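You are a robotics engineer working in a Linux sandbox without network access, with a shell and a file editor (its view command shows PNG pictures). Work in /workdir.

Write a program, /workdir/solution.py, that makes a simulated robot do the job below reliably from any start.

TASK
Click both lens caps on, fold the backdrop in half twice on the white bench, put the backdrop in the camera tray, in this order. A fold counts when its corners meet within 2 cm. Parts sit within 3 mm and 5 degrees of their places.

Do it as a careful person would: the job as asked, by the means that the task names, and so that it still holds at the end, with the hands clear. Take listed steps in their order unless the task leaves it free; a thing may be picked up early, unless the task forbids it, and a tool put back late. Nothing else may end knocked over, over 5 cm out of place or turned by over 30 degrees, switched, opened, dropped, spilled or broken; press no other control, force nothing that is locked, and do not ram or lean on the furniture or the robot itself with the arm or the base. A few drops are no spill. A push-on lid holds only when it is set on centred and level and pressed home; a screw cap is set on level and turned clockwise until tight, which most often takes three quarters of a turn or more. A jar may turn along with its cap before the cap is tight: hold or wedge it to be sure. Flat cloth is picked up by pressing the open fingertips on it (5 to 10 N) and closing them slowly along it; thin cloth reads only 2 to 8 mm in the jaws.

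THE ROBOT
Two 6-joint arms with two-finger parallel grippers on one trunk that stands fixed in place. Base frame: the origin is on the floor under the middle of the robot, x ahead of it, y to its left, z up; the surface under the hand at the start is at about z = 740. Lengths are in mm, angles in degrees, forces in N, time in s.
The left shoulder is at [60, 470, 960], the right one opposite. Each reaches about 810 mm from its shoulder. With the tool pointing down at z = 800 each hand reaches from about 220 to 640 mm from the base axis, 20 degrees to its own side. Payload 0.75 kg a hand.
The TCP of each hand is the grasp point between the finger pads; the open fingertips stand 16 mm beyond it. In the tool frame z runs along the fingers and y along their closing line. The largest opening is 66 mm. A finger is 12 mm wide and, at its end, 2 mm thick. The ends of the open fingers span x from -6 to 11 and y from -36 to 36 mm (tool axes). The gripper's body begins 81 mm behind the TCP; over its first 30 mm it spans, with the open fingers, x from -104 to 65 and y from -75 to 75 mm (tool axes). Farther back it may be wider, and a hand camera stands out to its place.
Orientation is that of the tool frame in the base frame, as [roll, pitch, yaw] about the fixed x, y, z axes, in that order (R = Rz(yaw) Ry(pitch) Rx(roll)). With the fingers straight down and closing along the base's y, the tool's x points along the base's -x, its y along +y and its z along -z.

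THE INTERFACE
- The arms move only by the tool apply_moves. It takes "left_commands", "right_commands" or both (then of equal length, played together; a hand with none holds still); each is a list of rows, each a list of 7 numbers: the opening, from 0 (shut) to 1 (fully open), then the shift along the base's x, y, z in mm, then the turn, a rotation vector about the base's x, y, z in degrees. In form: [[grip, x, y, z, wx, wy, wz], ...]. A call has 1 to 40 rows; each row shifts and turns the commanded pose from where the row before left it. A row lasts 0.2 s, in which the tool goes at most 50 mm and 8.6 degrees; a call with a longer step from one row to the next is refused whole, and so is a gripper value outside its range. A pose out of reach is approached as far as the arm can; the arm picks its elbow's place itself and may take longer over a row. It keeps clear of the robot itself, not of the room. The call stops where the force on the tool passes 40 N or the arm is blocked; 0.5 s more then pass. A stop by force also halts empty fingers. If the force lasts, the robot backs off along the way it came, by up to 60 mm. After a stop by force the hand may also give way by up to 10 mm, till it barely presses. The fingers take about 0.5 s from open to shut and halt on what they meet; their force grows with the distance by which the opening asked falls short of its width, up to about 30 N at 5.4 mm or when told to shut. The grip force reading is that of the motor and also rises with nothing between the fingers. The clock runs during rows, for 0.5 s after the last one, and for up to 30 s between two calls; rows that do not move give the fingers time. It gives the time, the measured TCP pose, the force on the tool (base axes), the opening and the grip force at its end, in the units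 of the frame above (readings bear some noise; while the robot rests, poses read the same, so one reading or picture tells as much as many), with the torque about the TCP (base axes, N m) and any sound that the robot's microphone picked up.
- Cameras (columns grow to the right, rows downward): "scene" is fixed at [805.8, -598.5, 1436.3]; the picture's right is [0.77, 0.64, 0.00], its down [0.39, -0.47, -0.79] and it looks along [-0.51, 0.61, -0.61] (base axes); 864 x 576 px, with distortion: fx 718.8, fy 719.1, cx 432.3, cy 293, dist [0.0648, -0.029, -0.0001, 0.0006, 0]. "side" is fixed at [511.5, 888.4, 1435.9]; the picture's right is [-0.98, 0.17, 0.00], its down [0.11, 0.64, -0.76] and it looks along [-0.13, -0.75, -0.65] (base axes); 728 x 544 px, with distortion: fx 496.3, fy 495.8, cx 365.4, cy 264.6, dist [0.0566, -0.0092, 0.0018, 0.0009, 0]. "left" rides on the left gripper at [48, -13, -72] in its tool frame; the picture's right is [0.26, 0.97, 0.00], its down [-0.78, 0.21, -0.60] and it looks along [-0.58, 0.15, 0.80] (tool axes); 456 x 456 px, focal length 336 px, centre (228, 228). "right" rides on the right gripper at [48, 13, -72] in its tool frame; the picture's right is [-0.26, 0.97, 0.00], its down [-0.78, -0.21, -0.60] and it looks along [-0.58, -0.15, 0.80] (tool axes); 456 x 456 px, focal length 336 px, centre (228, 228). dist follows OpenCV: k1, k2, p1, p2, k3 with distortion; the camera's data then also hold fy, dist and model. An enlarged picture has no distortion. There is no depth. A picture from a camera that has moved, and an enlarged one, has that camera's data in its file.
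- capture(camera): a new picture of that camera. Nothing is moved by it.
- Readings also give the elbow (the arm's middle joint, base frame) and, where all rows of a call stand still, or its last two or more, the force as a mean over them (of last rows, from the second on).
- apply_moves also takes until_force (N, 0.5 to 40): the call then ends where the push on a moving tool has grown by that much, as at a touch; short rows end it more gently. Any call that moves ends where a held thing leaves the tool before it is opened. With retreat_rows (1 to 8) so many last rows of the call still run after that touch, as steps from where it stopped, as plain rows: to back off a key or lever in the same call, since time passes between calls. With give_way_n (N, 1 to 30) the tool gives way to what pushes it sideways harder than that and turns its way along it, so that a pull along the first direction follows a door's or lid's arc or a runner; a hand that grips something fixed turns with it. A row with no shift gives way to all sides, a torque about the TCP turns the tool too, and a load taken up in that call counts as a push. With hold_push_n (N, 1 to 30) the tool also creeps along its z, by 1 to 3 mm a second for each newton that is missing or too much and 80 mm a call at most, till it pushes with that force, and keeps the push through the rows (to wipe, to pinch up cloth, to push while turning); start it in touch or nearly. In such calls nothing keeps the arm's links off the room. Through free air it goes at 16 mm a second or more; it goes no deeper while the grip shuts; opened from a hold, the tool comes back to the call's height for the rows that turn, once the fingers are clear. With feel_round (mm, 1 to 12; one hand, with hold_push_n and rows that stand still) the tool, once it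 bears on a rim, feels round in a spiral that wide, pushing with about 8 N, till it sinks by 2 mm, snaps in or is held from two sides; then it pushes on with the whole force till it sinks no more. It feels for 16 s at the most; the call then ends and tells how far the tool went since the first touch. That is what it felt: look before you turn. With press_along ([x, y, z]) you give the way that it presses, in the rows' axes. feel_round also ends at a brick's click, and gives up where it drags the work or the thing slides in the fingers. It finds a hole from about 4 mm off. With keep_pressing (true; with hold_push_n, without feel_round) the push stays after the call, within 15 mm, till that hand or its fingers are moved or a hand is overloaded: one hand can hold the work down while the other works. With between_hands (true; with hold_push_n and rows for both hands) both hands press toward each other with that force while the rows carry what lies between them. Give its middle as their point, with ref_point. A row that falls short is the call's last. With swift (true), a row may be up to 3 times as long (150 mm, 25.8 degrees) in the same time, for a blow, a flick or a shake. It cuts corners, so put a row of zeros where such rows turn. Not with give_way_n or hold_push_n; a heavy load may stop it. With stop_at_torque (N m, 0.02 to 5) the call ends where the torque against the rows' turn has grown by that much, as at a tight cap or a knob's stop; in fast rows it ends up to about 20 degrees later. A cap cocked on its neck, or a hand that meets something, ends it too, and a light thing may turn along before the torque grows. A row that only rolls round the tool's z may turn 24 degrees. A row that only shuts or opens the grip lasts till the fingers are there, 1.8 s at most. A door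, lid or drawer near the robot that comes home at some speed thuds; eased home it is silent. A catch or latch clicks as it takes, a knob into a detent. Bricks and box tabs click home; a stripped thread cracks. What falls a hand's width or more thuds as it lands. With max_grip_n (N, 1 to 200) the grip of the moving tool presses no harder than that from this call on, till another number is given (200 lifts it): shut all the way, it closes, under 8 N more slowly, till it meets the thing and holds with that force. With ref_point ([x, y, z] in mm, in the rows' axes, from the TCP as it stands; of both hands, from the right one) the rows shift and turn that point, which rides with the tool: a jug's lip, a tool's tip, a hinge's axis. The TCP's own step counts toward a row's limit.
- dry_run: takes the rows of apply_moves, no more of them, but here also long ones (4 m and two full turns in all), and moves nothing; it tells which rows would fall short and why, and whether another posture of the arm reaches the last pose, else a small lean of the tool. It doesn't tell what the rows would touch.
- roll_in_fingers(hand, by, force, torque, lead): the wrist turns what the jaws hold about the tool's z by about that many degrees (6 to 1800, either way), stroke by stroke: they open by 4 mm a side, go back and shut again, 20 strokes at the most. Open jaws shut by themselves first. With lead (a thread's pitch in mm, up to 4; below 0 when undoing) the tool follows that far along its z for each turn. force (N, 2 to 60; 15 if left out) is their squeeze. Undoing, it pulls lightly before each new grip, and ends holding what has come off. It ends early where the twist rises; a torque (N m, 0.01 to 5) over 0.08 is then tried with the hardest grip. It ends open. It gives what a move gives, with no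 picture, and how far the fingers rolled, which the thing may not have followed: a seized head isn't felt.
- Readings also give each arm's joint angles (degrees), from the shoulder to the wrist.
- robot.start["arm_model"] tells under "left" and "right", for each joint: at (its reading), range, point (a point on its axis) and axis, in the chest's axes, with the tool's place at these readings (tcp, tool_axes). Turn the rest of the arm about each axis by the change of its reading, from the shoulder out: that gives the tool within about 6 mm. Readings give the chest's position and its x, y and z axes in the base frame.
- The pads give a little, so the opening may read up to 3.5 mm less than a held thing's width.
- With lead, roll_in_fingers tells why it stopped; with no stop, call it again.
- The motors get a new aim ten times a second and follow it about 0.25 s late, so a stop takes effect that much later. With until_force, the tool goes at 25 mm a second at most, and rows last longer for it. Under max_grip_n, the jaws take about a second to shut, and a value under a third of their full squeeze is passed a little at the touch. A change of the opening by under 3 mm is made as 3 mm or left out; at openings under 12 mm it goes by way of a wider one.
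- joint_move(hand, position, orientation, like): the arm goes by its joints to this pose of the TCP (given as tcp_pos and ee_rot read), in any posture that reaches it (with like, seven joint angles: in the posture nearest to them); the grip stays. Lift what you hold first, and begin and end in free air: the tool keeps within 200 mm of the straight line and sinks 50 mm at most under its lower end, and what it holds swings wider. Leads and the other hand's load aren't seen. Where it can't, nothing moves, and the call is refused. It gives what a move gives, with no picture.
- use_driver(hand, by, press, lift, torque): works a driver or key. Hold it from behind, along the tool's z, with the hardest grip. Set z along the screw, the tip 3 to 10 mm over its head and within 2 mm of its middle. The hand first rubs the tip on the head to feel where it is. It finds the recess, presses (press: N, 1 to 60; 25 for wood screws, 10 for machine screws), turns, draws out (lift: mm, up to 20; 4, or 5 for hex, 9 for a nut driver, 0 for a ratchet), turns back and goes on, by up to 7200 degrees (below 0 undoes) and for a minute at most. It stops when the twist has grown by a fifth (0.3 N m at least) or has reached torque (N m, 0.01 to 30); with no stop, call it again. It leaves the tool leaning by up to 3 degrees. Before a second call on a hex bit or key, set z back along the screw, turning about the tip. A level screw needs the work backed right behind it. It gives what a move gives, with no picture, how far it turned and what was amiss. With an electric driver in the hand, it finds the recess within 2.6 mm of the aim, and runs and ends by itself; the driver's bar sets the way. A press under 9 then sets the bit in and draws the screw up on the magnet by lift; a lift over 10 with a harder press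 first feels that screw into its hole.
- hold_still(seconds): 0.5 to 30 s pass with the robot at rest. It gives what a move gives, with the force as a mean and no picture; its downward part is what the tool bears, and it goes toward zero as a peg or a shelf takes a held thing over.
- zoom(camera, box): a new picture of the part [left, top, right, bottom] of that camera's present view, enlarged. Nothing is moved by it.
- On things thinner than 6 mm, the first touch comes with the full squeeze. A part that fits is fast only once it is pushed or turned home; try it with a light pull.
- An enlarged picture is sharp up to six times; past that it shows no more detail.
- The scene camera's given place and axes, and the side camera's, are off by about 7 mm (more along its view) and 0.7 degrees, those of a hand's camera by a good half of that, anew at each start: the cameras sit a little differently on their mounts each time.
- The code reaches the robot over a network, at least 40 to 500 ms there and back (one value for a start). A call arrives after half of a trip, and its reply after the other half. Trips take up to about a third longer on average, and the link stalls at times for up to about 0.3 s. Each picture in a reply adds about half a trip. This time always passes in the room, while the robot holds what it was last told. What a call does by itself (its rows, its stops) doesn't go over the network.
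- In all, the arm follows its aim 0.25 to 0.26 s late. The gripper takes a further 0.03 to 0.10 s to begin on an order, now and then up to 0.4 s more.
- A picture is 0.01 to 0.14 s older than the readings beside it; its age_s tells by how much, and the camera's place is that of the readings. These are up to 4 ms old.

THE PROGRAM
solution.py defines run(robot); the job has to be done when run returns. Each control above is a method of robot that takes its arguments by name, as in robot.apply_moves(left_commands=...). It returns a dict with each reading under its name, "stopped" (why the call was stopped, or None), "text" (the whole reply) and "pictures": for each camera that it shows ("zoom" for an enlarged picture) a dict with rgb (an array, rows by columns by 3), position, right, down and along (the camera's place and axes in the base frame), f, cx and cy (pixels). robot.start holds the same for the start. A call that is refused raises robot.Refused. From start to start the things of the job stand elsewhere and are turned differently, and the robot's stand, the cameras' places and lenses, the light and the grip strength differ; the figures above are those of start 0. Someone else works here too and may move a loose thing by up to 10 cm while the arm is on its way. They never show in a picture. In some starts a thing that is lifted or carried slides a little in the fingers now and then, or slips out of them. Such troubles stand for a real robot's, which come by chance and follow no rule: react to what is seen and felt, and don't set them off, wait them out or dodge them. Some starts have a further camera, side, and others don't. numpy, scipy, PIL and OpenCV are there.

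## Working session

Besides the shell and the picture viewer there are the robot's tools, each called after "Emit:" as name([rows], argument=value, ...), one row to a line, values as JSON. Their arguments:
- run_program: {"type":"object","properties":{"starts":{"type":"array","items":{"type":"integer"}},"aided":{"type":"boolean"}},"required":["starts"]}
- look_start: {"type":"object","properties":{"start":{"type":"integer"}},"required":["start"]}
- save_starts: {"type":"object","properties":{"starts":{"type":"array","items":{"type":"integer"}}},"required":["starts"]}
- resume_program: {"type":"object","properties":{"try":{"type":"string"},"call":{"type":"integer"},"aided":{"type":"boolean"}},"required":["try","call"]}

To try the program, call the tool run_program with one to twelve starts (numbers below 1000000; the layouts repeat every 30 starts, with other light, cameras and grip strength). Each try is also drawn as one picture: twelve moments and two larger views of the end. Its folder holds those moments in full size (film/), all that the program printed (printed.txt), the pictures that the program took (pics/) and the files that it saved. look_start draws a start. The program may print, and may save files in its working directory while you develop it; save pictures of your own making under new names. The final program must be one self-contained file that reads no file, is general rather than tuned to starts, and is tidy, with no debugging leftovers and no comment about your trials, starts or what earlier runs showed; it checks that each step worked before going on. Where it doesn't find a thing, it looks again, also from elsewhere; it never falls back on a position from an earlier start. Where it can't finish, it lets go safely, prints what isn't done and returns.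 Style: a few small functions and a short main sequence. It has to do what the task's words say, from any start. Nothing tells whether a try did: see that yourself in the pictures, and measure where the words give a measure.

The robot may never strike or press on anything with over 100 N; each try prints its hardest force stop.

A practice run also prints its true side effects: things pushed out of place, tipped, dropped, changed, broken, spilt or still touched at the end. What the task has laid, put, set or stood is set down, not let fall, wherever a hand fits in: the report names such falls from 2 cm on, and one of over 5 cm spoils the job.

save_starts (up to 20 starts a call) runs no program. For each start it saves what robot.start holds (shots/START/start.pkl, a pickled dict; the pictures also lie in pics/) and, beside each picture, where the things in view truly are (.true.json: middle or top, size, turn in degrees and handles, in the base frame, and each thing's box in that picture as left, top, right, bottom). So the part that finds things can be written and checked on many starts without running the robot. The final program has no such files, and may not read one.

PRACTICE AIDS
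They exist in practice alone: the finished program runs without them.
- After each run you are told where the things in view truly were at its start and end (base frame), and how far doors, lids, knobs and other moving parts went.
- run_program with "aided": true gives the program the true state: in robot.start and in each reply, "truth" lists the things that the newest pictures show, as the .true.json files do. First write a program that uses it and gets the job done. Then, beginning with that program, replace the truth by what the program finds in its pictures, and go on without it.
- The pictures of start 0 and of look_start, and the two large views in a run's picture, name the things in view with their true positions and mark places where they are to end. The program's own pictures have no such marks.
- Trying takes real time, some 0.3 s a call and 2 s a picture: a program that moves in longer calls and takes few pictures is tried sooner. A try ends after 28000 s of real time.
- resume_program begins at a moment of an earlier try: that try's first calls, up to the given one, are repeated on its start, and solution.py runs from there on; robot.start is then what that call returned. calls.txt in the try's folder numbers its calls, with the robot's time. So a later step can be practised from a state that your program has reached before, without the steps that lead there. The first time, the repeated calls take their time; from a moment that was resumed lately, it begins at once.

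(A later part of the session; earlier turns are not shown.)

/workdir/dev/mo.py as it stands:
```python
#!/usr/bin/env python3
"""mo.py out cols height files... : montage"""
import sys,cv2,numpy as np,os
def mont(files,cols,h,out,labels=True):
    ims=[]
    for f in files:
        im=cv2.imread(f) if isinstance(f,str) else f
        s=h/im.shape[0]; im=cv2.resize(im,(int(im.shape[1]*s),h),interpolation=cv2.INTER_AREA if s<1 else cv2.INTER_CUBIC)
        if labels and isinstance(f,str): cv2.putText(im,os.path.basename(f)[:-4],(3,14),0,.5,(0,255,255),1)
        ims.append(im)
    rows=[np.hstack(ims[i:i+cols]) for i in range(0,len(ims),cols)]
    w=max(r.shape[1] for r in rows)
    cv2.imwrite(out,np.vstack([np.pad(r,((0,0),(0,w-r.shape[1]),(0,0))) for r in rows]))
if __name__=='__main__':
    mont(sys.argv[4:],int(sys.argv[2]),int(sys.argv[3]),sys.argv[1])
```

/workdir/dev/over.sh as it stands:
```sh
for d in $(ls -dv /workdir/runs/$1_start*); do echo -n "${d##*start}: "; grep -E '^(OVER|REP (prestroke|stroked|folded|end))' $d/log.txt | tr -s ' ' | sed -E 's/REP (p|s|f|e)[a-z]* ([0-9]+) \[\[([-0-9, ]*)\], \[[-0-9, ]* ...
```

```bash
cd /workdir; cat runs/053_start77/log.txt | tr -s ' ' | sed 's/\.0//g' | cut -c1-140
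```

```text
 198.9 pre l p[ 455.6 -124.3 757.2] lag[ 3.8 5.2 -20. ] F[ 3.9 -5.7 -4.4] w2.4
 200.9 up l p[ 454. -123.9 756.3] lag[ 2.3 5.6 -28.7] F[ 5.7 -11.8 -8.9] w2.4
REP up 58 [[43, 30], [0, 3], [0, -3], [44, 36]] at [557, -179, 744]
 202.1 up l p[ 453.3 -123.4 763.6] lag[ 1.7 6. -29.3] F[ 7.7 -14.8 -9.7] w2.4
REP up 56 [[41, 28], [0, 3], [0, -3], [42, 35]] at [557, -179, 744]
 203.2 up l p[ 453.5 -123.5 770.2] lag[ 2. 5.8 -30.4] F[ 5.7 -12.1 -8.5] w2.4
REP up 54 [[38, 27], [0, 3], [0, -3], [40, 33]] at [557, -179, 744]
 204.4 up l p[ 453.3 -124.2 778.3] lag[ 2. 5. -30.1] F[ 5.2 -8.7 -7.5] w2.4
REP up 51 [[36, 25], [0, 2], [0, -2], [38, 32]] at [557, -179, 744]
REP pre 51 [[36, 25], [0, 2], [0, -2], [38, 32]] at [557, -179, 744]
OVER [39. 27.] [[35, 28], [37, 34], [-1, 5]] hand [-104. 39. 36.]
REP pulled 24 [[14, 5], [0, 3], [0, -3], [19, 12]] at [556, -180, 743]
 209.1 pulled l p[ 431.3 -128.2 773.8] lag[ 2.2 5.3 -28.1] F[ 4.8 -15.7 -9.6] w2.4
OVER [21. 7.] [[13, 9], [18, 15], [-1, 6]] hand [-126. 33. 32.]
OVER [21. 7.] [[13, 9], [18, 15], [-1, 6]] hand [-126. 33. 32.]
REP pulled 10 [[-1, -6], [0, 3], [0, -3], [4, 0]] at [556, -180, 743]
 213 pulled l p[ 418.7 -129.8 775.6] lag[ 3.2 4.7 -26.7] F[ 5.9 -14.8 -8.6] w2.4
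OVER [ 8. -2.] [[-2, -3], [4, 3], [-1, 6]] hand [-138. 30. 34.]
```

```bash
cd /workdir
bash dev/over.sh 049 1 | grep -E '^(66|81|73)'; python3 dev/mo.py m.png 4 330 $(for s in 047_start50 047_start52 049_start66; do ls runs/$s/p*_over.png | sed -n '2p;3p;4p;5p'; done)
```

```text
66: [38 31](30,33|39,39) P56(29,30|38,36) S38(18,14|24,22) [30 18](20,19|26,27) [19 15](5,4|13,14) [14 5](0,-5|9,5) [8 -3](-4,-12|7,2) F23(-6,-17|5,-3) E13(-2,-10|4,-6) 
73: [34 28](19,31|34,44) P55(19,28|34,41) S47(27,27|31,32) [33 25](26,30|31,35) [20 10](9,11|15,18) [20 10](9,11|15,18) [7 -3](-5,-2|2,4) F11(-5,-7|2,0) E5(-2,1|0,1) 
81: [38 32](33,35|38,45) P59(32,32|38,42) S46(28,21|33,29) [35 21](27,23|32,32) [20 10](11,10|17,20) [20 10](11,10|17,20) [6 4](-2,0|5,9) F11(-2,-4|5,5) E13(-1,9|4,11) 
```

View /workdir/m.png

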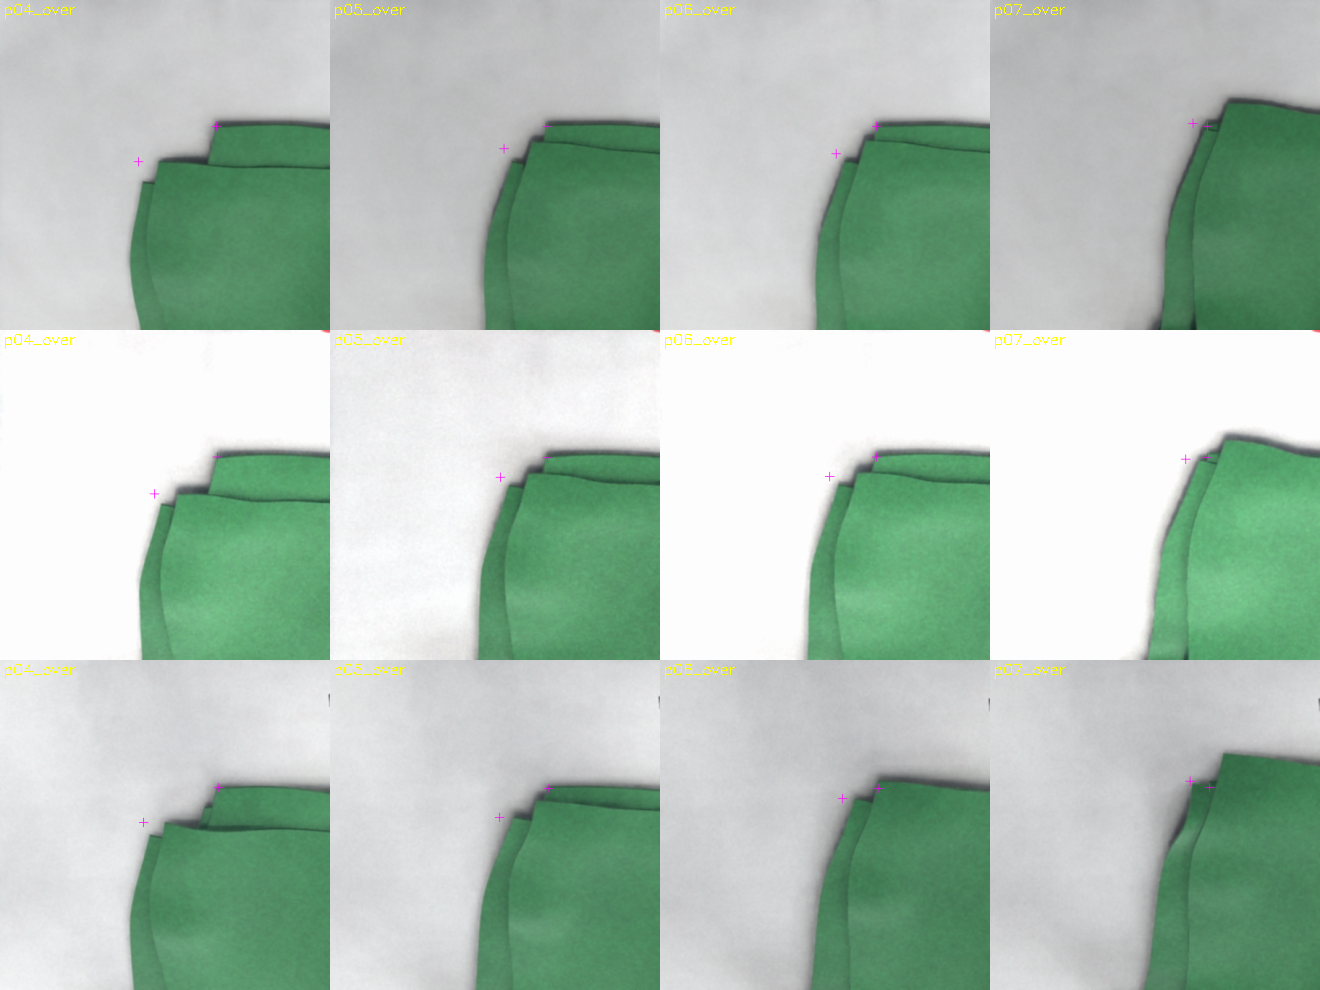

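```bash
cd /workdir
for s in 74 79; do grep -E '^(LENSES|PL|TOP|SLIDE|PRESS)' runs/049_start$s/log.txt | head -26 | tr -s ' ' | sed -E 's/tilt \[[^]]*\] //; s/\.0\b//g; s/array//' | cut -c1-125; done
```

```text
LENSES right [[460.2, -291.5, 826.5], [528.2, -292, 826.6]]
PL 49 69.7 [ 454.9 -293.1 878.5] lag [-5.4 -0.9 1.7] F [-9.3 -3.8 -1.1] w 39.2 [[453, -293, 883, 1]]
PL 50 71.4 [ 459.4 -291.7 864.2] lag [-1.2 -0.3 5.8] F [1.2 0.1 3.4] w 39.2 [[457, -291, 869, 1]]
TOP [([ 456.4, -292.5, 875.5])]
PL 53 74.3 [ 458.6 -293.3 843. ] lag [-5.7 -2.8 1.4] F [-7.7 -4. 2.1] w 39.2 [[457, -293, 848, 1]]
PL 54 75.7 [ 463.1 -291.5 839.4] lag [-5.8 -3.3 1.6] F [-8.4 -4. 1. ] w 39.2 [[461, -291, 844, 1]]
PL 55 77 [ 466.5 -288.8 834.9] lag [-2.8 -1.4 4.4] F [ 0.3 -1.5 3. ] w 39.2 [[465, -288, 840, 1]]
SLIDE False
PL 56 78.7 [ 452.1 -294. 861.2] lag [ -7.2 -2.8 -15.7] F [-1.1 0.1 -6.6] w 39.2 [[451, -293, 866, 2]]
PL 57 80.5 [ 457.9 -291.2 859.6] lag [-2.4 0.4 1.2] F [3.7 2.6 2.2] w 39.2 [[456, -291, 864, 0]]
TOP [([ 455.4, -292.6, 871.2])]
PL 60 83.3 [ 460.9 -291.5 848.6] lag [-4.4 -0.9 3. ] F [-4.3 -1.8 2.4] w 39.2 [[459, -291, 854, 0]]
PL 61 84.7 [ 462.4 -291.4 838.3] lag [-4.8 -2. 2.5] F [-4.7 -3. 3.1] w 39.2 [[460, -291, 843, 0]]
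PL 62 86 [ 464. -290.2 832.9] lag [-3.6 -1.9 3.5] F [-2.4 -1.2 3.3] w 39.2 [[462, -289, 838, 0]]
PL 63 87.6 [ 465.1 -289. 826.1] lag [-1.4 -0.7 8.8] F [ 0.5 -0.5 10.4] w 39.2 [[463, -288, 831, 1]]
SLIDE False
PL 64 89.1 [ 452.3 -293.8 860.9] lag [ -6.9 -2.6 -16. ] F [-0.6 0.9 -5. ] w 39.2 [[451, -293, 864, 3]]
PL 65 90.9 [ 457.4 -292. 858.2] lag [-2.9 -0.3 -0.2] F [4.8 2.5 2.5] w 39.2 [[456, -292, 861, 1]]
TOP [([ 455. , -293.1, 868.3])]
PL 68 93.5 [ 459. -292.5 849.7] lag [-6.5 -2.4 1. ] F [-9.1 -3.9 1.4] w 39.2 [[457, -292, 853, 1]]
PL 69 94.8 [ 462.9 -290.7 840.3] lag [-6.3 -2.7 0.9] F [-8.9 -5.2 1.3] w 39.2 [[461, -290, 843, 1]]
PL 70 96.1 [ 465.5 -289.6 835.8] lag [-3.6 -1.9 3.3] F [-3.3 -1.8 3. ] w 39.2 [[463, -289, 839, 1]]
SLIDE False
PL 71 97.7 [ 452.3 -293.7 860.7] lag [ -7. -2.4 -16.1] F [-2.1 0.6 -5.3] w 39.2 [[451, -293, 864, 3]]
PL 72 99.4 [ 458.1 -291.4 858.7] lag [-2.2 0.2 0.3] F [3.4 2.4 1.7] w 39.2 [[456, -291, 862, 1]]
TOP [([ 455.2, -292.5, 868.5])]
LENSES right [[459.2, -294.3, 825], [527.1, -294.8, 824.9]]
PL 39 42 [ 452.8 -296.3 876.3] lag [-6. -2.1 2. ] F [-9.6 -2.6 -1.3] w 39.8 [[451, -292, 882, 0]]
PL 40 43.2 [ 457.2 -294.7 864.2] lag [-2.1 -0.8 7.4] F [2. 2.2 4. ] w 39.8 [[456, -290, 870, 1]]
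TOP [([ 455.2, -294.8, 873.6])]
PL 43 45 [ 457. -296.9 844.8] lag [-6. -3.5 4.4] F [-7.4 -2.1 1.5] w 39.8 [[456, -292, 850, 1]]
PL 44 46 [ 460.9 -295.4 838.5] lag [-6.1 -4.8 3.4] F [-9.6 -4.5 1.4] w 39.8 [[460, -291, 844, 1]]
PL 45 47 [ 466.8 -292. 836. ] lag [-0.8 -3. 7. ] F [ 3.2 -0.1 4.1] w 39.8 [[466, -287, 841, 1]]
SLIDE False
PL 46 48.2 [ 451.6 -298.5 861.7] lag [ -7.4 -3.5 -13.7] F [-2. -0.6 -6.4] w 39.8 [[450, -294, 867, 2]]
PL 47 49.6 [ 457.6 -296. 860.1] lag [-1.4 -2. 3.3] F [5.2 2.2 2. ] w 39.8 [[456, -291, 865, 0]]
TOP [([ 455.8, -296.2, 869.5])]
PL 50 51.1 [ 458.4 -295.3 848.9] lag [-4.1 -3.4 4.7] F [-5.1 -2. 1.7] w 39.8 [[457, -291, 854, 1]]
PL 51 52.1 [ 460.2 -294.6 840. ] lag [-4.8 -3.8 5.2] F [-4.9 -1.9 1.8] w 39.8 [[459, -290, 845, 1]]
PL 52 53.1 [ 463.3 -292.8 833.4] lag [-2.6 -2.7 6.1] F [-0.3 -0.2 2.9] w 39.8 [[462, -288, 839, 0]]
SLIDE False
PL 53 54.3 [ 450.9 -298. 861.8] lag [ -8.1 -3.1 -13.5] F [-1.1 -0.1 -6.2] w 39.8 [[450, -293, 867, 2]]
PL 54 55.7 [ 455.9 -296. 858.1] lag [-3.2 -2.1 1.3] F [5.4 1.7 1.9] w 39.8 [[454, -291, 863, 1]]
TOP [([ 453.7, -296. , 867. ])]
PL 57 57 [ 457.6 -296.7 849.4] lag [-7. -4.5 2.7] F [-8.6 -3.9 1. ] w 39.8 [[456, -292, 855, 1]]
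PL 58 58 [ 461.8 -294.8 839.9] lag [-6.5 -5. 2.6] F [-8.6 -3.5 1.1] w 39.8 [[461, -290, 845, 1]]
PL 59 59 [ 465.7 -292.4 837.9] lag [-2.5 -3.1 7.5] F [ 1.8 -0.3 3.5] w 39.8 [[465, -288, 843, 1]]
SLIDE False
PL 60 60.2 [ 453.1 -298. 863.8] lag [ -6. -3.2 -11.4] F [ 5.1 1.8 -3.9] w 39.8 [[452, -293, 869, 2]]
PL 61 61.6 [ 458.1 -295.8 861.5] lag [-1.2 -1.9 4.8] F [3. 1.4 3.2] w 39.8 [[457, -291, 867, 0]]
TOP [([ 456. , -296.1, 870.5])]
PL 64 63.2 [ 457.7 -296.1 848.1] lag [-4.6 -4.1 4.8] F [-4.2 -2.7 2.1] w 39.8 [[457, -292, 854, 1]]
```

```bash
cd /workdir; ls dev; ls runs | tail -30; cat solution.py
```

```text
__pycache__
cal.pkl
cal.py
cal2.py
cal3.py
caps.py
cloth.py
col.py
core.py
dbg.py
exp2.py
exp3.py
fold.py
g.sh
ik.py
lens.py
lib0.py
m_scene_0.png
m_scene_12.png
m_scene_18.png
m_scene_24.png
m_scene_6.png
mo.py
mont.py
ms.py
o.png
o2.png
over.sh
sol.py
sol_046.py
sol_048.py
stowx.py
t.py
tips.py
tips2.py
var.py
wrap.py
047_start60
047_start61
048_start62
048_start63
048_start64
048_start65
048_start66
048_start67
048_start68
048_start69
048_start70
048_start71
048_start72
048_start73
049_start55
049_start60
049_start66
049_start73
049_start74
049_start75
049_start76
049_start77
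049_start78
049_start79
049_start80
049_start81
050_start78
051_start60
052_start77
053_start77
import sys; sys.path.insert(0,'/workdir/dev')
from exp3 import *
def run(robot):
    rig,under,axes=restore(robot,f'052_start77/prepull')
    p,R=rig.pose('left'); show(rig,'pre',['left'])
    for k in range(4):
        rig.shift({'left':8*UP},40); show(rig,'up',['left']); rp(rig,'up')
    pull(rig,under,axes,z=34)
```

```bash
cd /workdir; sed -n 1,460p dev/sol.py
```

```text
"""Cap the stereo camera's lenses, fold the backdrop twice and lay it in the camera tray.

Lengths are in mm, angles in degrees. A pose is (place of the fingertips, tool axes).
"""
from collections import namedtuple
from dataclasses import dataclass, replace

import cv2
import numpy as np
from scipy import ndimage
from scipy.optimize import least_squares
from scipy.spatial.transform import Rotation

HANDS = ("left", "right")
CAMERAS = HANDS + ("scene",)
SIGN = {"left": 1.0, "right": -1.0}
UP = np.array([0.0, 0.0, 1.0])
BENCH = 740.0
CLOTH = BENCH + 1.0
OPENING = 66.0
TIP = np.array([3.0, 0.0, 16.0])            # middle of the fingertips in the tool frame
WRIST, REACH = 216.0, 570.0                 # fingertips to wrist, and wrist to shoulder at the most
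TIP_CORNER = np.array([8.0, 33.0, 16.0])    # the corner of an open fingertip that its camera sees

Pose = namedtuple("Pose", "p R")
Corner = namedtuple("Corner", "p out")


class Trouble(Exception):
    """A step that could not be finished."""


# ---------------------------------------------------------------- geometry

def norm(v):
    return np.linalg.norm(v, axis=-1)


def unit(v):
    return np.asarray(v, float) / norm(v)[..., None]


def rot(degrees):
    return cv2.Rodrigues(np.radians(np.asarray(degrees, float)))[0]


def rotvec(R):
    return Rotation.from_matrix(R).as_rotvec(degrees=True)


def at(xy, z):
    return np.array([xy[0], xy[1], z], float)


def bearing(v):
    return np.degrees(np.arctan2(v[1], v[0]))


def heading(yaw):
    return rot(yaw * UP)[:, 0]


def down(yaw=0.0, lean=0.0):
    """Fingers down, the camera looking toward yaw, the tips leaning that way."""
    return rot(yaw * UP) @ rot([0, -lean, 0]) @ np.diag([-1.0, 1.0, -1.0])


# ---------------------------------------------------------------- robot and cameras

@dataclass
class View:
    """A white-balanced picture with its camera's pose and what that pose hangs on."""
    camera: str
    rgb: np.ndarray
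    origin: np.ndarray
    axes: np.ndarray
    f: float
    centre: np.ndarray
    mount: Pose
    twists: np.ndarray

    def corrected(self, errors):
        """errors: six joint offsets, then the camera's turn and shift on its mount."""
        turn, shift = np.split(self.twists @ errors[:6], 2)
        p, R = self.mount
        return replace(self, origin=p + shift + rot(turn) @ (self.origin - p + R @ errors[9:]),
                       axes=self.axes @ (rot(turn) @ rot(R @ errors[6:9])).T)

    def project(self, points):
        q = (np.asarray(points) - self.origin) @ self.axes.T
        return self.centre + self.f * q[..., :2] / np.maximum(q[..., 2:], 1.0)

    def onto(self, pixels, z):
        """Where the pixels' rays meet the level z."""
        q = (np.asarray(pixels, float) - self.centre) / self.f
        rays = q @ self.axes[:2] + self.axes[2]
        return self.origin + rays * (z - self.origin[2]) / np.minimum(rays[..., 2:], -1e-3)


class Arm:
    """One arm's last readings and the TCP pose that it was last told to take."""

    def __init__(self, hand, start):
        self.hand, self.model = hand, start["arm_model"][hand]
        self.chest = Pose(np.array(start["chest position"]), np.array(start["chest axes"]).T)
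        self.shoulder = self.chest.p + self.chest.R @ self.model["point"][1]
        self.read(start)
        self.aim, self.opening = self.tcp, OPENING

    def read(self, reply):
        value = lambda name: np.array(reply[f"{self.hand}_{name}"], float)
        self.tcp = Pose(value("tcp_pos"), Rotation.from_euler("xyz", value("ee_rot"), degrees=True).as_matrix())
        self.force, self.width, self.joints = value("force"), float(value("width")), value("joint angles")
        (p, R), twists = self.chest, []
        for angle, zero, axis, point in zip(self.joints, *map(self.model.get, ("at", "axis", "point"))):
            if any(axis):
                axis, point = R @ axis, p + R @ point
                twists.append(np.r_[axis, np.radians(np.cross(axis, self.tcp.p - point))])
                Q = rot(axis * (angle - zero))
                p, R = point + Q @ (p - point), Q @ R
        self.twists = np.array(twists).T


class Rig:
    """The robot, with poses and pictures corrected by the calibration."""

    def __init__(self, robot):
        self.robot = robot
        self.arms = {hand: Arm(hand, robot.start) for hand in HANDS}
        self.errors = {camera: np.zeros(12) for camera in CAMERAS}
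        self.white, self.size, self.fingers = {}, {}, {}
        for camera, picture in robot.start["pictures"].items():
            level = picture["rgb"].min(axis=2)
            self.white[camera] = np.median(picture["rgb"][level >= np.percentile(level, 80)], axis=0)
            self.size[camera] = np.array(level.shape[::-1])

    def pose(self, hand):
        arm = self.arms[hand]
        turn, shift = np.split(arm.twists @ self.errors[hand][:6], 2)
        R = rot(turn) @ arm.tcp.R
        return Pose(arm.tcp.p + shift + R @ TIP, R)

    def leaned(self, hand, p, R):
        """The pose with the least lean, away from the shoulder, at which the arm reaches p."""
        away = p - self.arms[hand].shoulder
        axis = unit(np.cross(away, UP))
        turns = (rot(axis * lean) @ R for lean in range(0, 60, 2))
        return Pose(p, next((Q for Q in turns if norm(away - WRIST * Q[:, 2]) < REACH), R))

    def raw_view(self, camera, box=None):
        box = np.r_[0, 0, self.size[camera]] if box is None else box
        shot = self.robot.zoom(camera=camera, box=[int(v) for v in box])["pictures"]["zoom"]
        arm = self.arms.get(camera)
        rgb = cv2.GaussianBlur((shot["rgb"] / self.white[camera]).astype(np.float32), (0, 0), 1.0)
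        return View(camera, rgb, np.array(shot["position"]), np.array([shot[k] for k in ("right", "down", "along")]),
                    shot["f"], np.array([shot["cx"], shot["cy"]]) - 0.5,
                    arm.tcp if arm else Pose(np.array(shot["position"]), np.eye(3)),
                    arm.twists if arm else np.zeros((6, 6)))

    def view(self, camera, box=None):
        return self.raw_view(camera, box).corrected(self.errors[camera])

    def box(self, view, point, radius):
        """The part of a whole view that shows a ball round the point."""
        half = max(view.f * radius / norm(point - view.origin), self.size[view.camera].min() / 12)
        half = min(half, self.size[view.camera].min() / 2)
        middle = np.clip(view.project(point), half, self.size[view.camera] - half)
        return np.r_[middle - half, middle + half]

    def play(self, rows, **options):
        """Run rows {hand: [[opening, shift, turn], ...]}; false if the robot stopped them."""
        for first in range(0, len(next(iter(rows.values()))), 40):
            part = {hand: np.array(r[first:first + 40], float) for hand, r in rows.items()}
            self.reply = self.robot.apply_moves(**options, **{
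                f"{hand}_commands": (r / np.r_[OPENING, np.ones(6)]).tolist() for hand, r in part.items()})
            cut = self.reply["stopped"] or "out of reach" in self.reply["text"]
            for hand, arm in self.arms.items():
                arm.read(self.reply)
                for row in part.get(hand, []):
                    arm.opening, arm.aim = row[0], arm.tcp if cut else Pose(arm.aim.p + row[1:4], rot(row[4:]) @ arm.aim.R)
            if cut:
                return False
        return True

    def move(self, goals, speed=150.0, opening=None, onward=False, **options):
        """Take hands through poses {hand: pose or list}. onward keeps the aim's lead over the tool."""
        legs = {}
        for hand, poses in goals.items():
            arm, now = self.arms[hand], self.pose(hand)
            base = arm.aim if onward else arm.tcp
            aims = [arm.aim] + [Pose(base.p + (g.p - g.R @ TIP) - (now.p - now.R @ TIP), base.R @ now.R.T @ g.R)
                                for g in (poses if isinstance(poses, list) else [poses])]
            legs[hand] = np.array([np.r_[b.p - a.p, rotvec(b.R @ a.R.T)] for a, b in zip(aims, aims[1:])])
        counts = np.max([np.maximum(norm(leg[:, :3]) / (0.2 * speed), norm(leg[:, 3:]) / 8.0)
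                         for leg in legs.values()], axis=0).astype(int) + 1
        return self.play({hand: [np.r_[self.arms[hand].opening if opening is None else opening, step]
                                 for step in np.repeat(leg / counts[:, None], counts, axis=0)]
                          for hand, leg in legs.items()}, **options)

    def settle(self, goals, within=1.5, tries=3):
        """Take up what the soft joints lag behind the goals."""
        for _ in range(tries):
            off = {hand: goal for hand, goal in goals.items()
                   if max(norm(goal.p - self.pose(hand).p), 2 * norm(rotvec(goal.R @ self.pose(hand).R.T))) > within}
            if not off:
                break
            self.move(off, onward=True)

    def swing(self, hand, goal, wrist):
        """Go to a pose by the joints, with the three wrist joints near these angles."""
        arm, now = self.arms[hand], self.pose(hand)
        like = np.r_[arm.joints[:4], wrist]
        arm.aim = Pose(arm.tcp.p + (goal.p - goal.R @ TIP) - (now.p - now.R @ TIP), arm.tcp.R @ now.R.T @ goal.R)
        self.reply = self.robot.joint_move(hand=hand, position=arm.aim.p.tolist(), like=like.tolist(),
                                           orientation=Rotation.from_matrix(arm.aim.R).as_euler("xyz", degrees=True).tolist())
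        arm.read(self.reply)

    def shift(self, shifts, speed=60.0):
        """Shift the aims {hand: vector}."""
        count = int(max(norm(s) for s in shifts.values()) / (0.2 * speed)) + 1
        return self.play({hand: [np.r_[self.arms[hand].opening, s / count, 0, 0, 0]] * count
                          for hand, s in shifts.items()})

    def grip(self, hands, opening, rows=1):
        return self.play({hand: [np.r_[o, np.zeros(6)] for o in np.linspace(self.arms[hand].opening, opening, rows + 1)[1:]]
                          for hand in hands})


# ---------------------------------------------------------------- seeing

def green(view):
    r, g, b = np.moveaxis(view.rgb, 2, 0)
    return (g - np.maximum((r + b) / 2, np.maximum(r, b) - 0.05)) / (g + 0.05) > 0.125


def hidden(view):
    """Pixels beside the fingers, other dark things or the picture's border."""
    mask = ndimage.binary_opening((view.rgb[..., 1] < 0.33) & ~green(view), iterations=2)
    return ndimage.binary_dilation(mask, iterations=4, border_value=1)


def contours(mask):
    found = cv2.findContours(mask.astype(np.uint8), cv2.RETR_EXTERNAL, cv2.CHAIN_APPROX_NONE)[0]
    return [c[:, 0] for c in found if len(c) > 20]


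def area(points):
    return cv2.contourArea(np.float32(points[:, :2]))


def in_reach(point):
    return 200 < point[0] < 800 and abs(point[1]) < 650


def cloth_outline(views, z=CLOTH):
    """The outline of the largest green patch on the bench, pieced together from the views."""
    plan, origin = np.zeros((1600, 1000), np.uint8), np.array([0, -800])
    for view in views:
        for points in (view.onto(c, z) for c in contours(green(view))):
            if in_reach(points.mean(axis=0)):
                cv2.fillPoly(plan, [np.int32(np.round(points[:, :2] - origin))], 1)
    outline = max((c for c in contours(plan) if area(c) > 8000), key=area, default=None)
    return None if outline is None else np.c_[outline + origin, np.full(len(outline), z)]


def outer_corners(outline):
    """The four points of an outline that reach farthest along its diagonals, anticlockwise."""
    yaw = (cv2.minAreaRect(np.float32(outline[:, :2]))[2] + 45) % 90 - 45
    ways = [heading(yaw + turn) for turn in (135, 225, 315, 45)]
    return [Corner(outline[np.argmax(outline @ way)], way) for way in ways]


def find_corner(view, guess, radius=50.0, edge=22.0):
    """The cloth corner near a guess, as the crossing of its two edges; None unless plainly seen."""
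    best, covered = None, hidden(view)
    for pixels in contours(green(view)):
        points = view.onto(pixels, guess.p[2])
        reach = np.where(norm(points - guess.p) < radius, points @ guess.out, -np.inf)
        if np.isfinite(reach.max()) and (best is None or reach.max() > best[0]):
            best = reach.max(), np.roll(points, -reach.argmax(), axis=0), np.roll(pixels, -reach.argmax(), axis=0)
    if best is None:
        return None
    _, points, pixels = best
    lines, seen = [], ~covered[pixels[:, 1], pixels[:, 0]]
    for run, clear in ((points, seen), (points[::-1], seen[::-1])):
        far = norm(run - points[0])
        end = np.argmax((far > edge) | ~clear)
        part = run[:end][far[:end] > 3]
        if len(part) < 4 or far[end] < 0.6 * edge:
            return None
        middle = part.mean(axis=0)
        way = np.linalg.svd(part - middle, full_matrices=False)[2][0]
        lines.append((middle, way * np.sign(way @ (middle - points[0]))))
    (a, u), (b, v) = lines
    if abs(u @ v) > 0.65:
        return None
    point = a + u * np.cross(b - a, v)[2] / np.cross(u, v)[2]
    return Corner(point, -unit(u + v)) if norm(point - points[0]) < 6 else None


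def finger_pixels(views):
    """A hand camera's pixels that are dark in every view."""
    return ndimage.binary_opening(np.max([v.rgb[..., 1] + green(v) for v in views], axis=0) < 0.5)


def fingertips(view, fingers):
    """The corners of the open fingertips, as (point, pixel)."""
    labels, found = ndimage.label(fingers)[0], []
    for side in (-1, 1):
        corner = TIP_CORNER * [1, side, 1]
        points = view.mount.p + np.array([corner, corner + [1, -0.8 * side, 0], corner + [0, 8 * side, -25]]) @ view.mount.R.T
        pixel, beyond, shank = view.project(points)
        spots = np.argwhere(labels > 0)[:, ::-1]
        finger = labels[tuple(spots[norm(spots - shank).argmin()][::-1])]
        spots = np.argwhere(labels == finger)[:, ::-1]
        spots, way = spots[norm(spots - pixel) < 70], unit(beyond - pixel)
        reach = spots @ way
        found.append((points[0], spots[reach > reach.max() - 1].mean(axis=0) + 1.5 * way))
    return found


# ---------------------------------------------------------------- calibration

# Where the hands look at the cloth from: back and aside of its middle, height, inward yaw.
SURVEY = ((130, 170, 300, 45), (40, 240, 240, 85), (170, 170, 200, 15), (30, 150, 130, 10))


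def adjust(sights, tips, marks):
    """Fit every camera's errors and the marks' places to sights (view, mark number, pixel)."""
    spread = np.r_[np.tile(np.r_[0.8, 0.8, 0.8, 1.8, 1.8, 1.8, [0.35] * 3, [6.0] * 3], 2),
                   [1.0] * 6, [0.6] * 3, [7.0] * 3, np.tile([40.0, 40.0, 0.7], len(marks))]

    def unpack(x):
        x = x * spread
        return dict(zip(CAMERAS, x[:36].reshape(3, 12))), marks + x[36:].reshape(-1, 3)

    def misfit(x):
        errors, places = unpack(x)
        gaps = [(v.corrected(errors[v.camera]).project(places[i]) - pixel) * 500 / v.f for v, i, pixel in sights]
        gaps += [v.corrected(np.r_[np.zeros(6), errors[v.camera][6:]]).project(p) - pixel for v, p, pixel in tips]
        return np.concatenate([g / (1 + g @ g / 9) ** 0.25 for g in gaps] + [x])

    fit = least_squares(misfit, np.zeros(len(spread)), max_nfev=40)
    return unpack(fit.x) + (norm(fit.fun[:-len(spread)].reshape(-1, 2)),)


def match_marks(rig, views, tips, corners):
    """Correct the cameras by the corners that the views share; true if they then agree."""
    for radius in (70, 25):
        sights = []
        for raw in views:
            view = raw.corrected(rig.errors[raw.camera])
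            found = [find_corner(view, corner, radius) for corner in corners]
            sights += [(raw, i, view.project(c.p)) for i, c in enumerate(found) if c]
        rig.errors, places, gaps = adjust(sights, tips, np.array([at(c.p, CLOTH) for c in corners]))
        corners = [Corner(p, c.out) for p, c in zip(places, corners)]
    return np.median(gaps) < 1.5 and all(sum(v.camera == hand for v, _, _ in sights) >= 5 for hand in HANDS)


def calibrate(rig):
    """Find the arms' and cameras' errors from the cloth's corners, seen from several sides."""
    whole = rig.raw_view("scene")
    outline = cloth_outline([whole])
    for _ in range(3):
        if outline is None:
            outline = np.array([c.p for c in cloth_corners(rig)])
        middle = outline.mean(axis=0)
        views = [rig.raw_view("scene", rig.box(whole, middle, 1.1 * norm(outline - middle).max()))]
        seen = cloth_outline(views)
        corners = [find_corner(views[0], c) or c for c in outer_corners(outline if seen is None else seen)]
        for back, aside, height, yaw in SURVEY:
            rig.move({h: Pose(middle + [-back, SIGN[h] * aside, height], down(-SIGN[h] * yaw)) for h in HANDS}, 220, OPENING)
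            rig.grip(HANDS, OPENING)
            views += [rig.raw_view(hand) for hand in HANDS]
        tips = []
        for hand in HANDS:
            own = [view for view in views if view.camera == hand]
            rig.fingers[hand] = finger_pixels(own)
            tips += [(own[0], *tip) for tip in fingertips(own[0], rig.fingers[hand])]
        if match_marks(rig, views, tips, corners):
            return
        outline = None
    raise Trouble("the cameras' views of the backdrop do not agree")


# ---------------------------------------------------------------- lens caps

CAP_RADIUS, CAP_HEIGHT = 20.3, 15.0
GLASS_RADIUS, GLASS = 13.5, BENCH + 86.0


def red(view):
    r, g, b = np.moveaxis(view.rgb, 2, 0)
    return (r - np.maximum(g, b)) / (r + 0.05) > 0.17


def blue(view):
    r, g, b = np.moveaxis(view.rgb, 2, 0)
    return (b - r) / (b + 0.08) > 0.24


def fit_round(view, pixels, radius, height, top, play):
    """The middle of the top of an upright round thing with this outline; its top lies about play off top."""
    if len(pixels) < 15:
        return None
    pixels = pixels[::len(pixels) // 100 + 1]
    guess = view.onto(pixels, top).mean(axis=0)
    grain = 0.3 + norm(guess - view.origin) / view.f

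    def misfit(x):
        a, b = (view.onto(pixels, z)[:, :2] - x[:2] for z in (x[2], x[2] - height))
        share = np.clip(np.sum(a * (a - b), axis=1) / norm(a - b) ** 2, 0, 1)
        gaps = (norm(a + share[:, None] * (b - a)) - x[3]) / grain
        return np.r_[gaps / (1 + gaps ** 2) ** 0.25, (x[2] - top) / play, (x[3] - radius) / grain * 2]

    fit = least_squares(misfit, np.r_[guess, radius], max_nfev=30)
    good = view.onto(pixels, fit.x[2])[abs(fit.fun[:-2]) < 1]
    fits = len(good) > 0.7 * len(pixels) and area(good) > radius ** 2 and norm(fit.fun[-2:]) < 4
    return fit.x[:3] if fits and in_reach(fit.x) else None


def find_caps(view, top=BENCH + CAP_HEIGHT, play=2.0):
    clear = ~ndimage.binary_dilation((view.rgb[..., 0] < 0.4) & ~red(view), iterations=3, border_value=1)
    found = [fit_round(view, c[clear[c[:, 1], c[:, 0]]], CAP_RADIUS, CAP_HEIGHT, top, play) for c in contours(red(view))]
    return [p for p in found if p is not None]


def find_lenses(view, play=2.0):
    found = [fit_round(view, c, GLASS_RADIUS, 0.1, GLASS, play) for c in contours(blue(view))]
    return [p for p in found if p is not None]


def nearest(points, guess, within):
    return min((p for p in points if norm((p - guess)[:2]) < within), key=lambda p: norm(p - guess), default=None)


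def cap_yaw(cap, low, tall):
    """The hand's yaw that keeps fingers and camera farthest from the low and the tall things round a cap."""
    def room(yaw):
        ahead, aside = heading(yaw)[:2], heading(yaw + 90)[:2]
        tips = cap[:2] + np.outer([-36, -25, 25, 36], aside)
        bulk = cap[:2] + np.r_[np.outer([-65, -35, 35, 65], aside), np.outer([-45, -80], ahead)]
        gaps = [norm(p[:2] - tips).min() - 6 for p in low] + [norm(p[:2] - bulk).min() - 45 for p in tall]
        return min(gaps + [25]) - 0.05 * abs(yaw)
    return max(range(-90, 91, 10), key=room)


def close_up(rig, hand, point, radius):
    return rig.view(hand, rig.box(rig.view(hand), point, radius))


def lower(rig, goals, heights, speed=30.0):
    """Come down over the goals in stages: joints that keep their direction keep their lag, so it can be taken up."""
    for stage, height in enumerate(heights):
        rig.move({hand: Pose(g.p + height * UP, g.R) for hand, g in goals.items()}, speed, onward=stage > 0)


def rise(rig, hands, z, speed=100.0):
    rig.move({h: Pose(at(rig.pose(h).p, max(z, rig.pose(h).p[2])), rig.pose(h).R) for h in hands}, speed)
```

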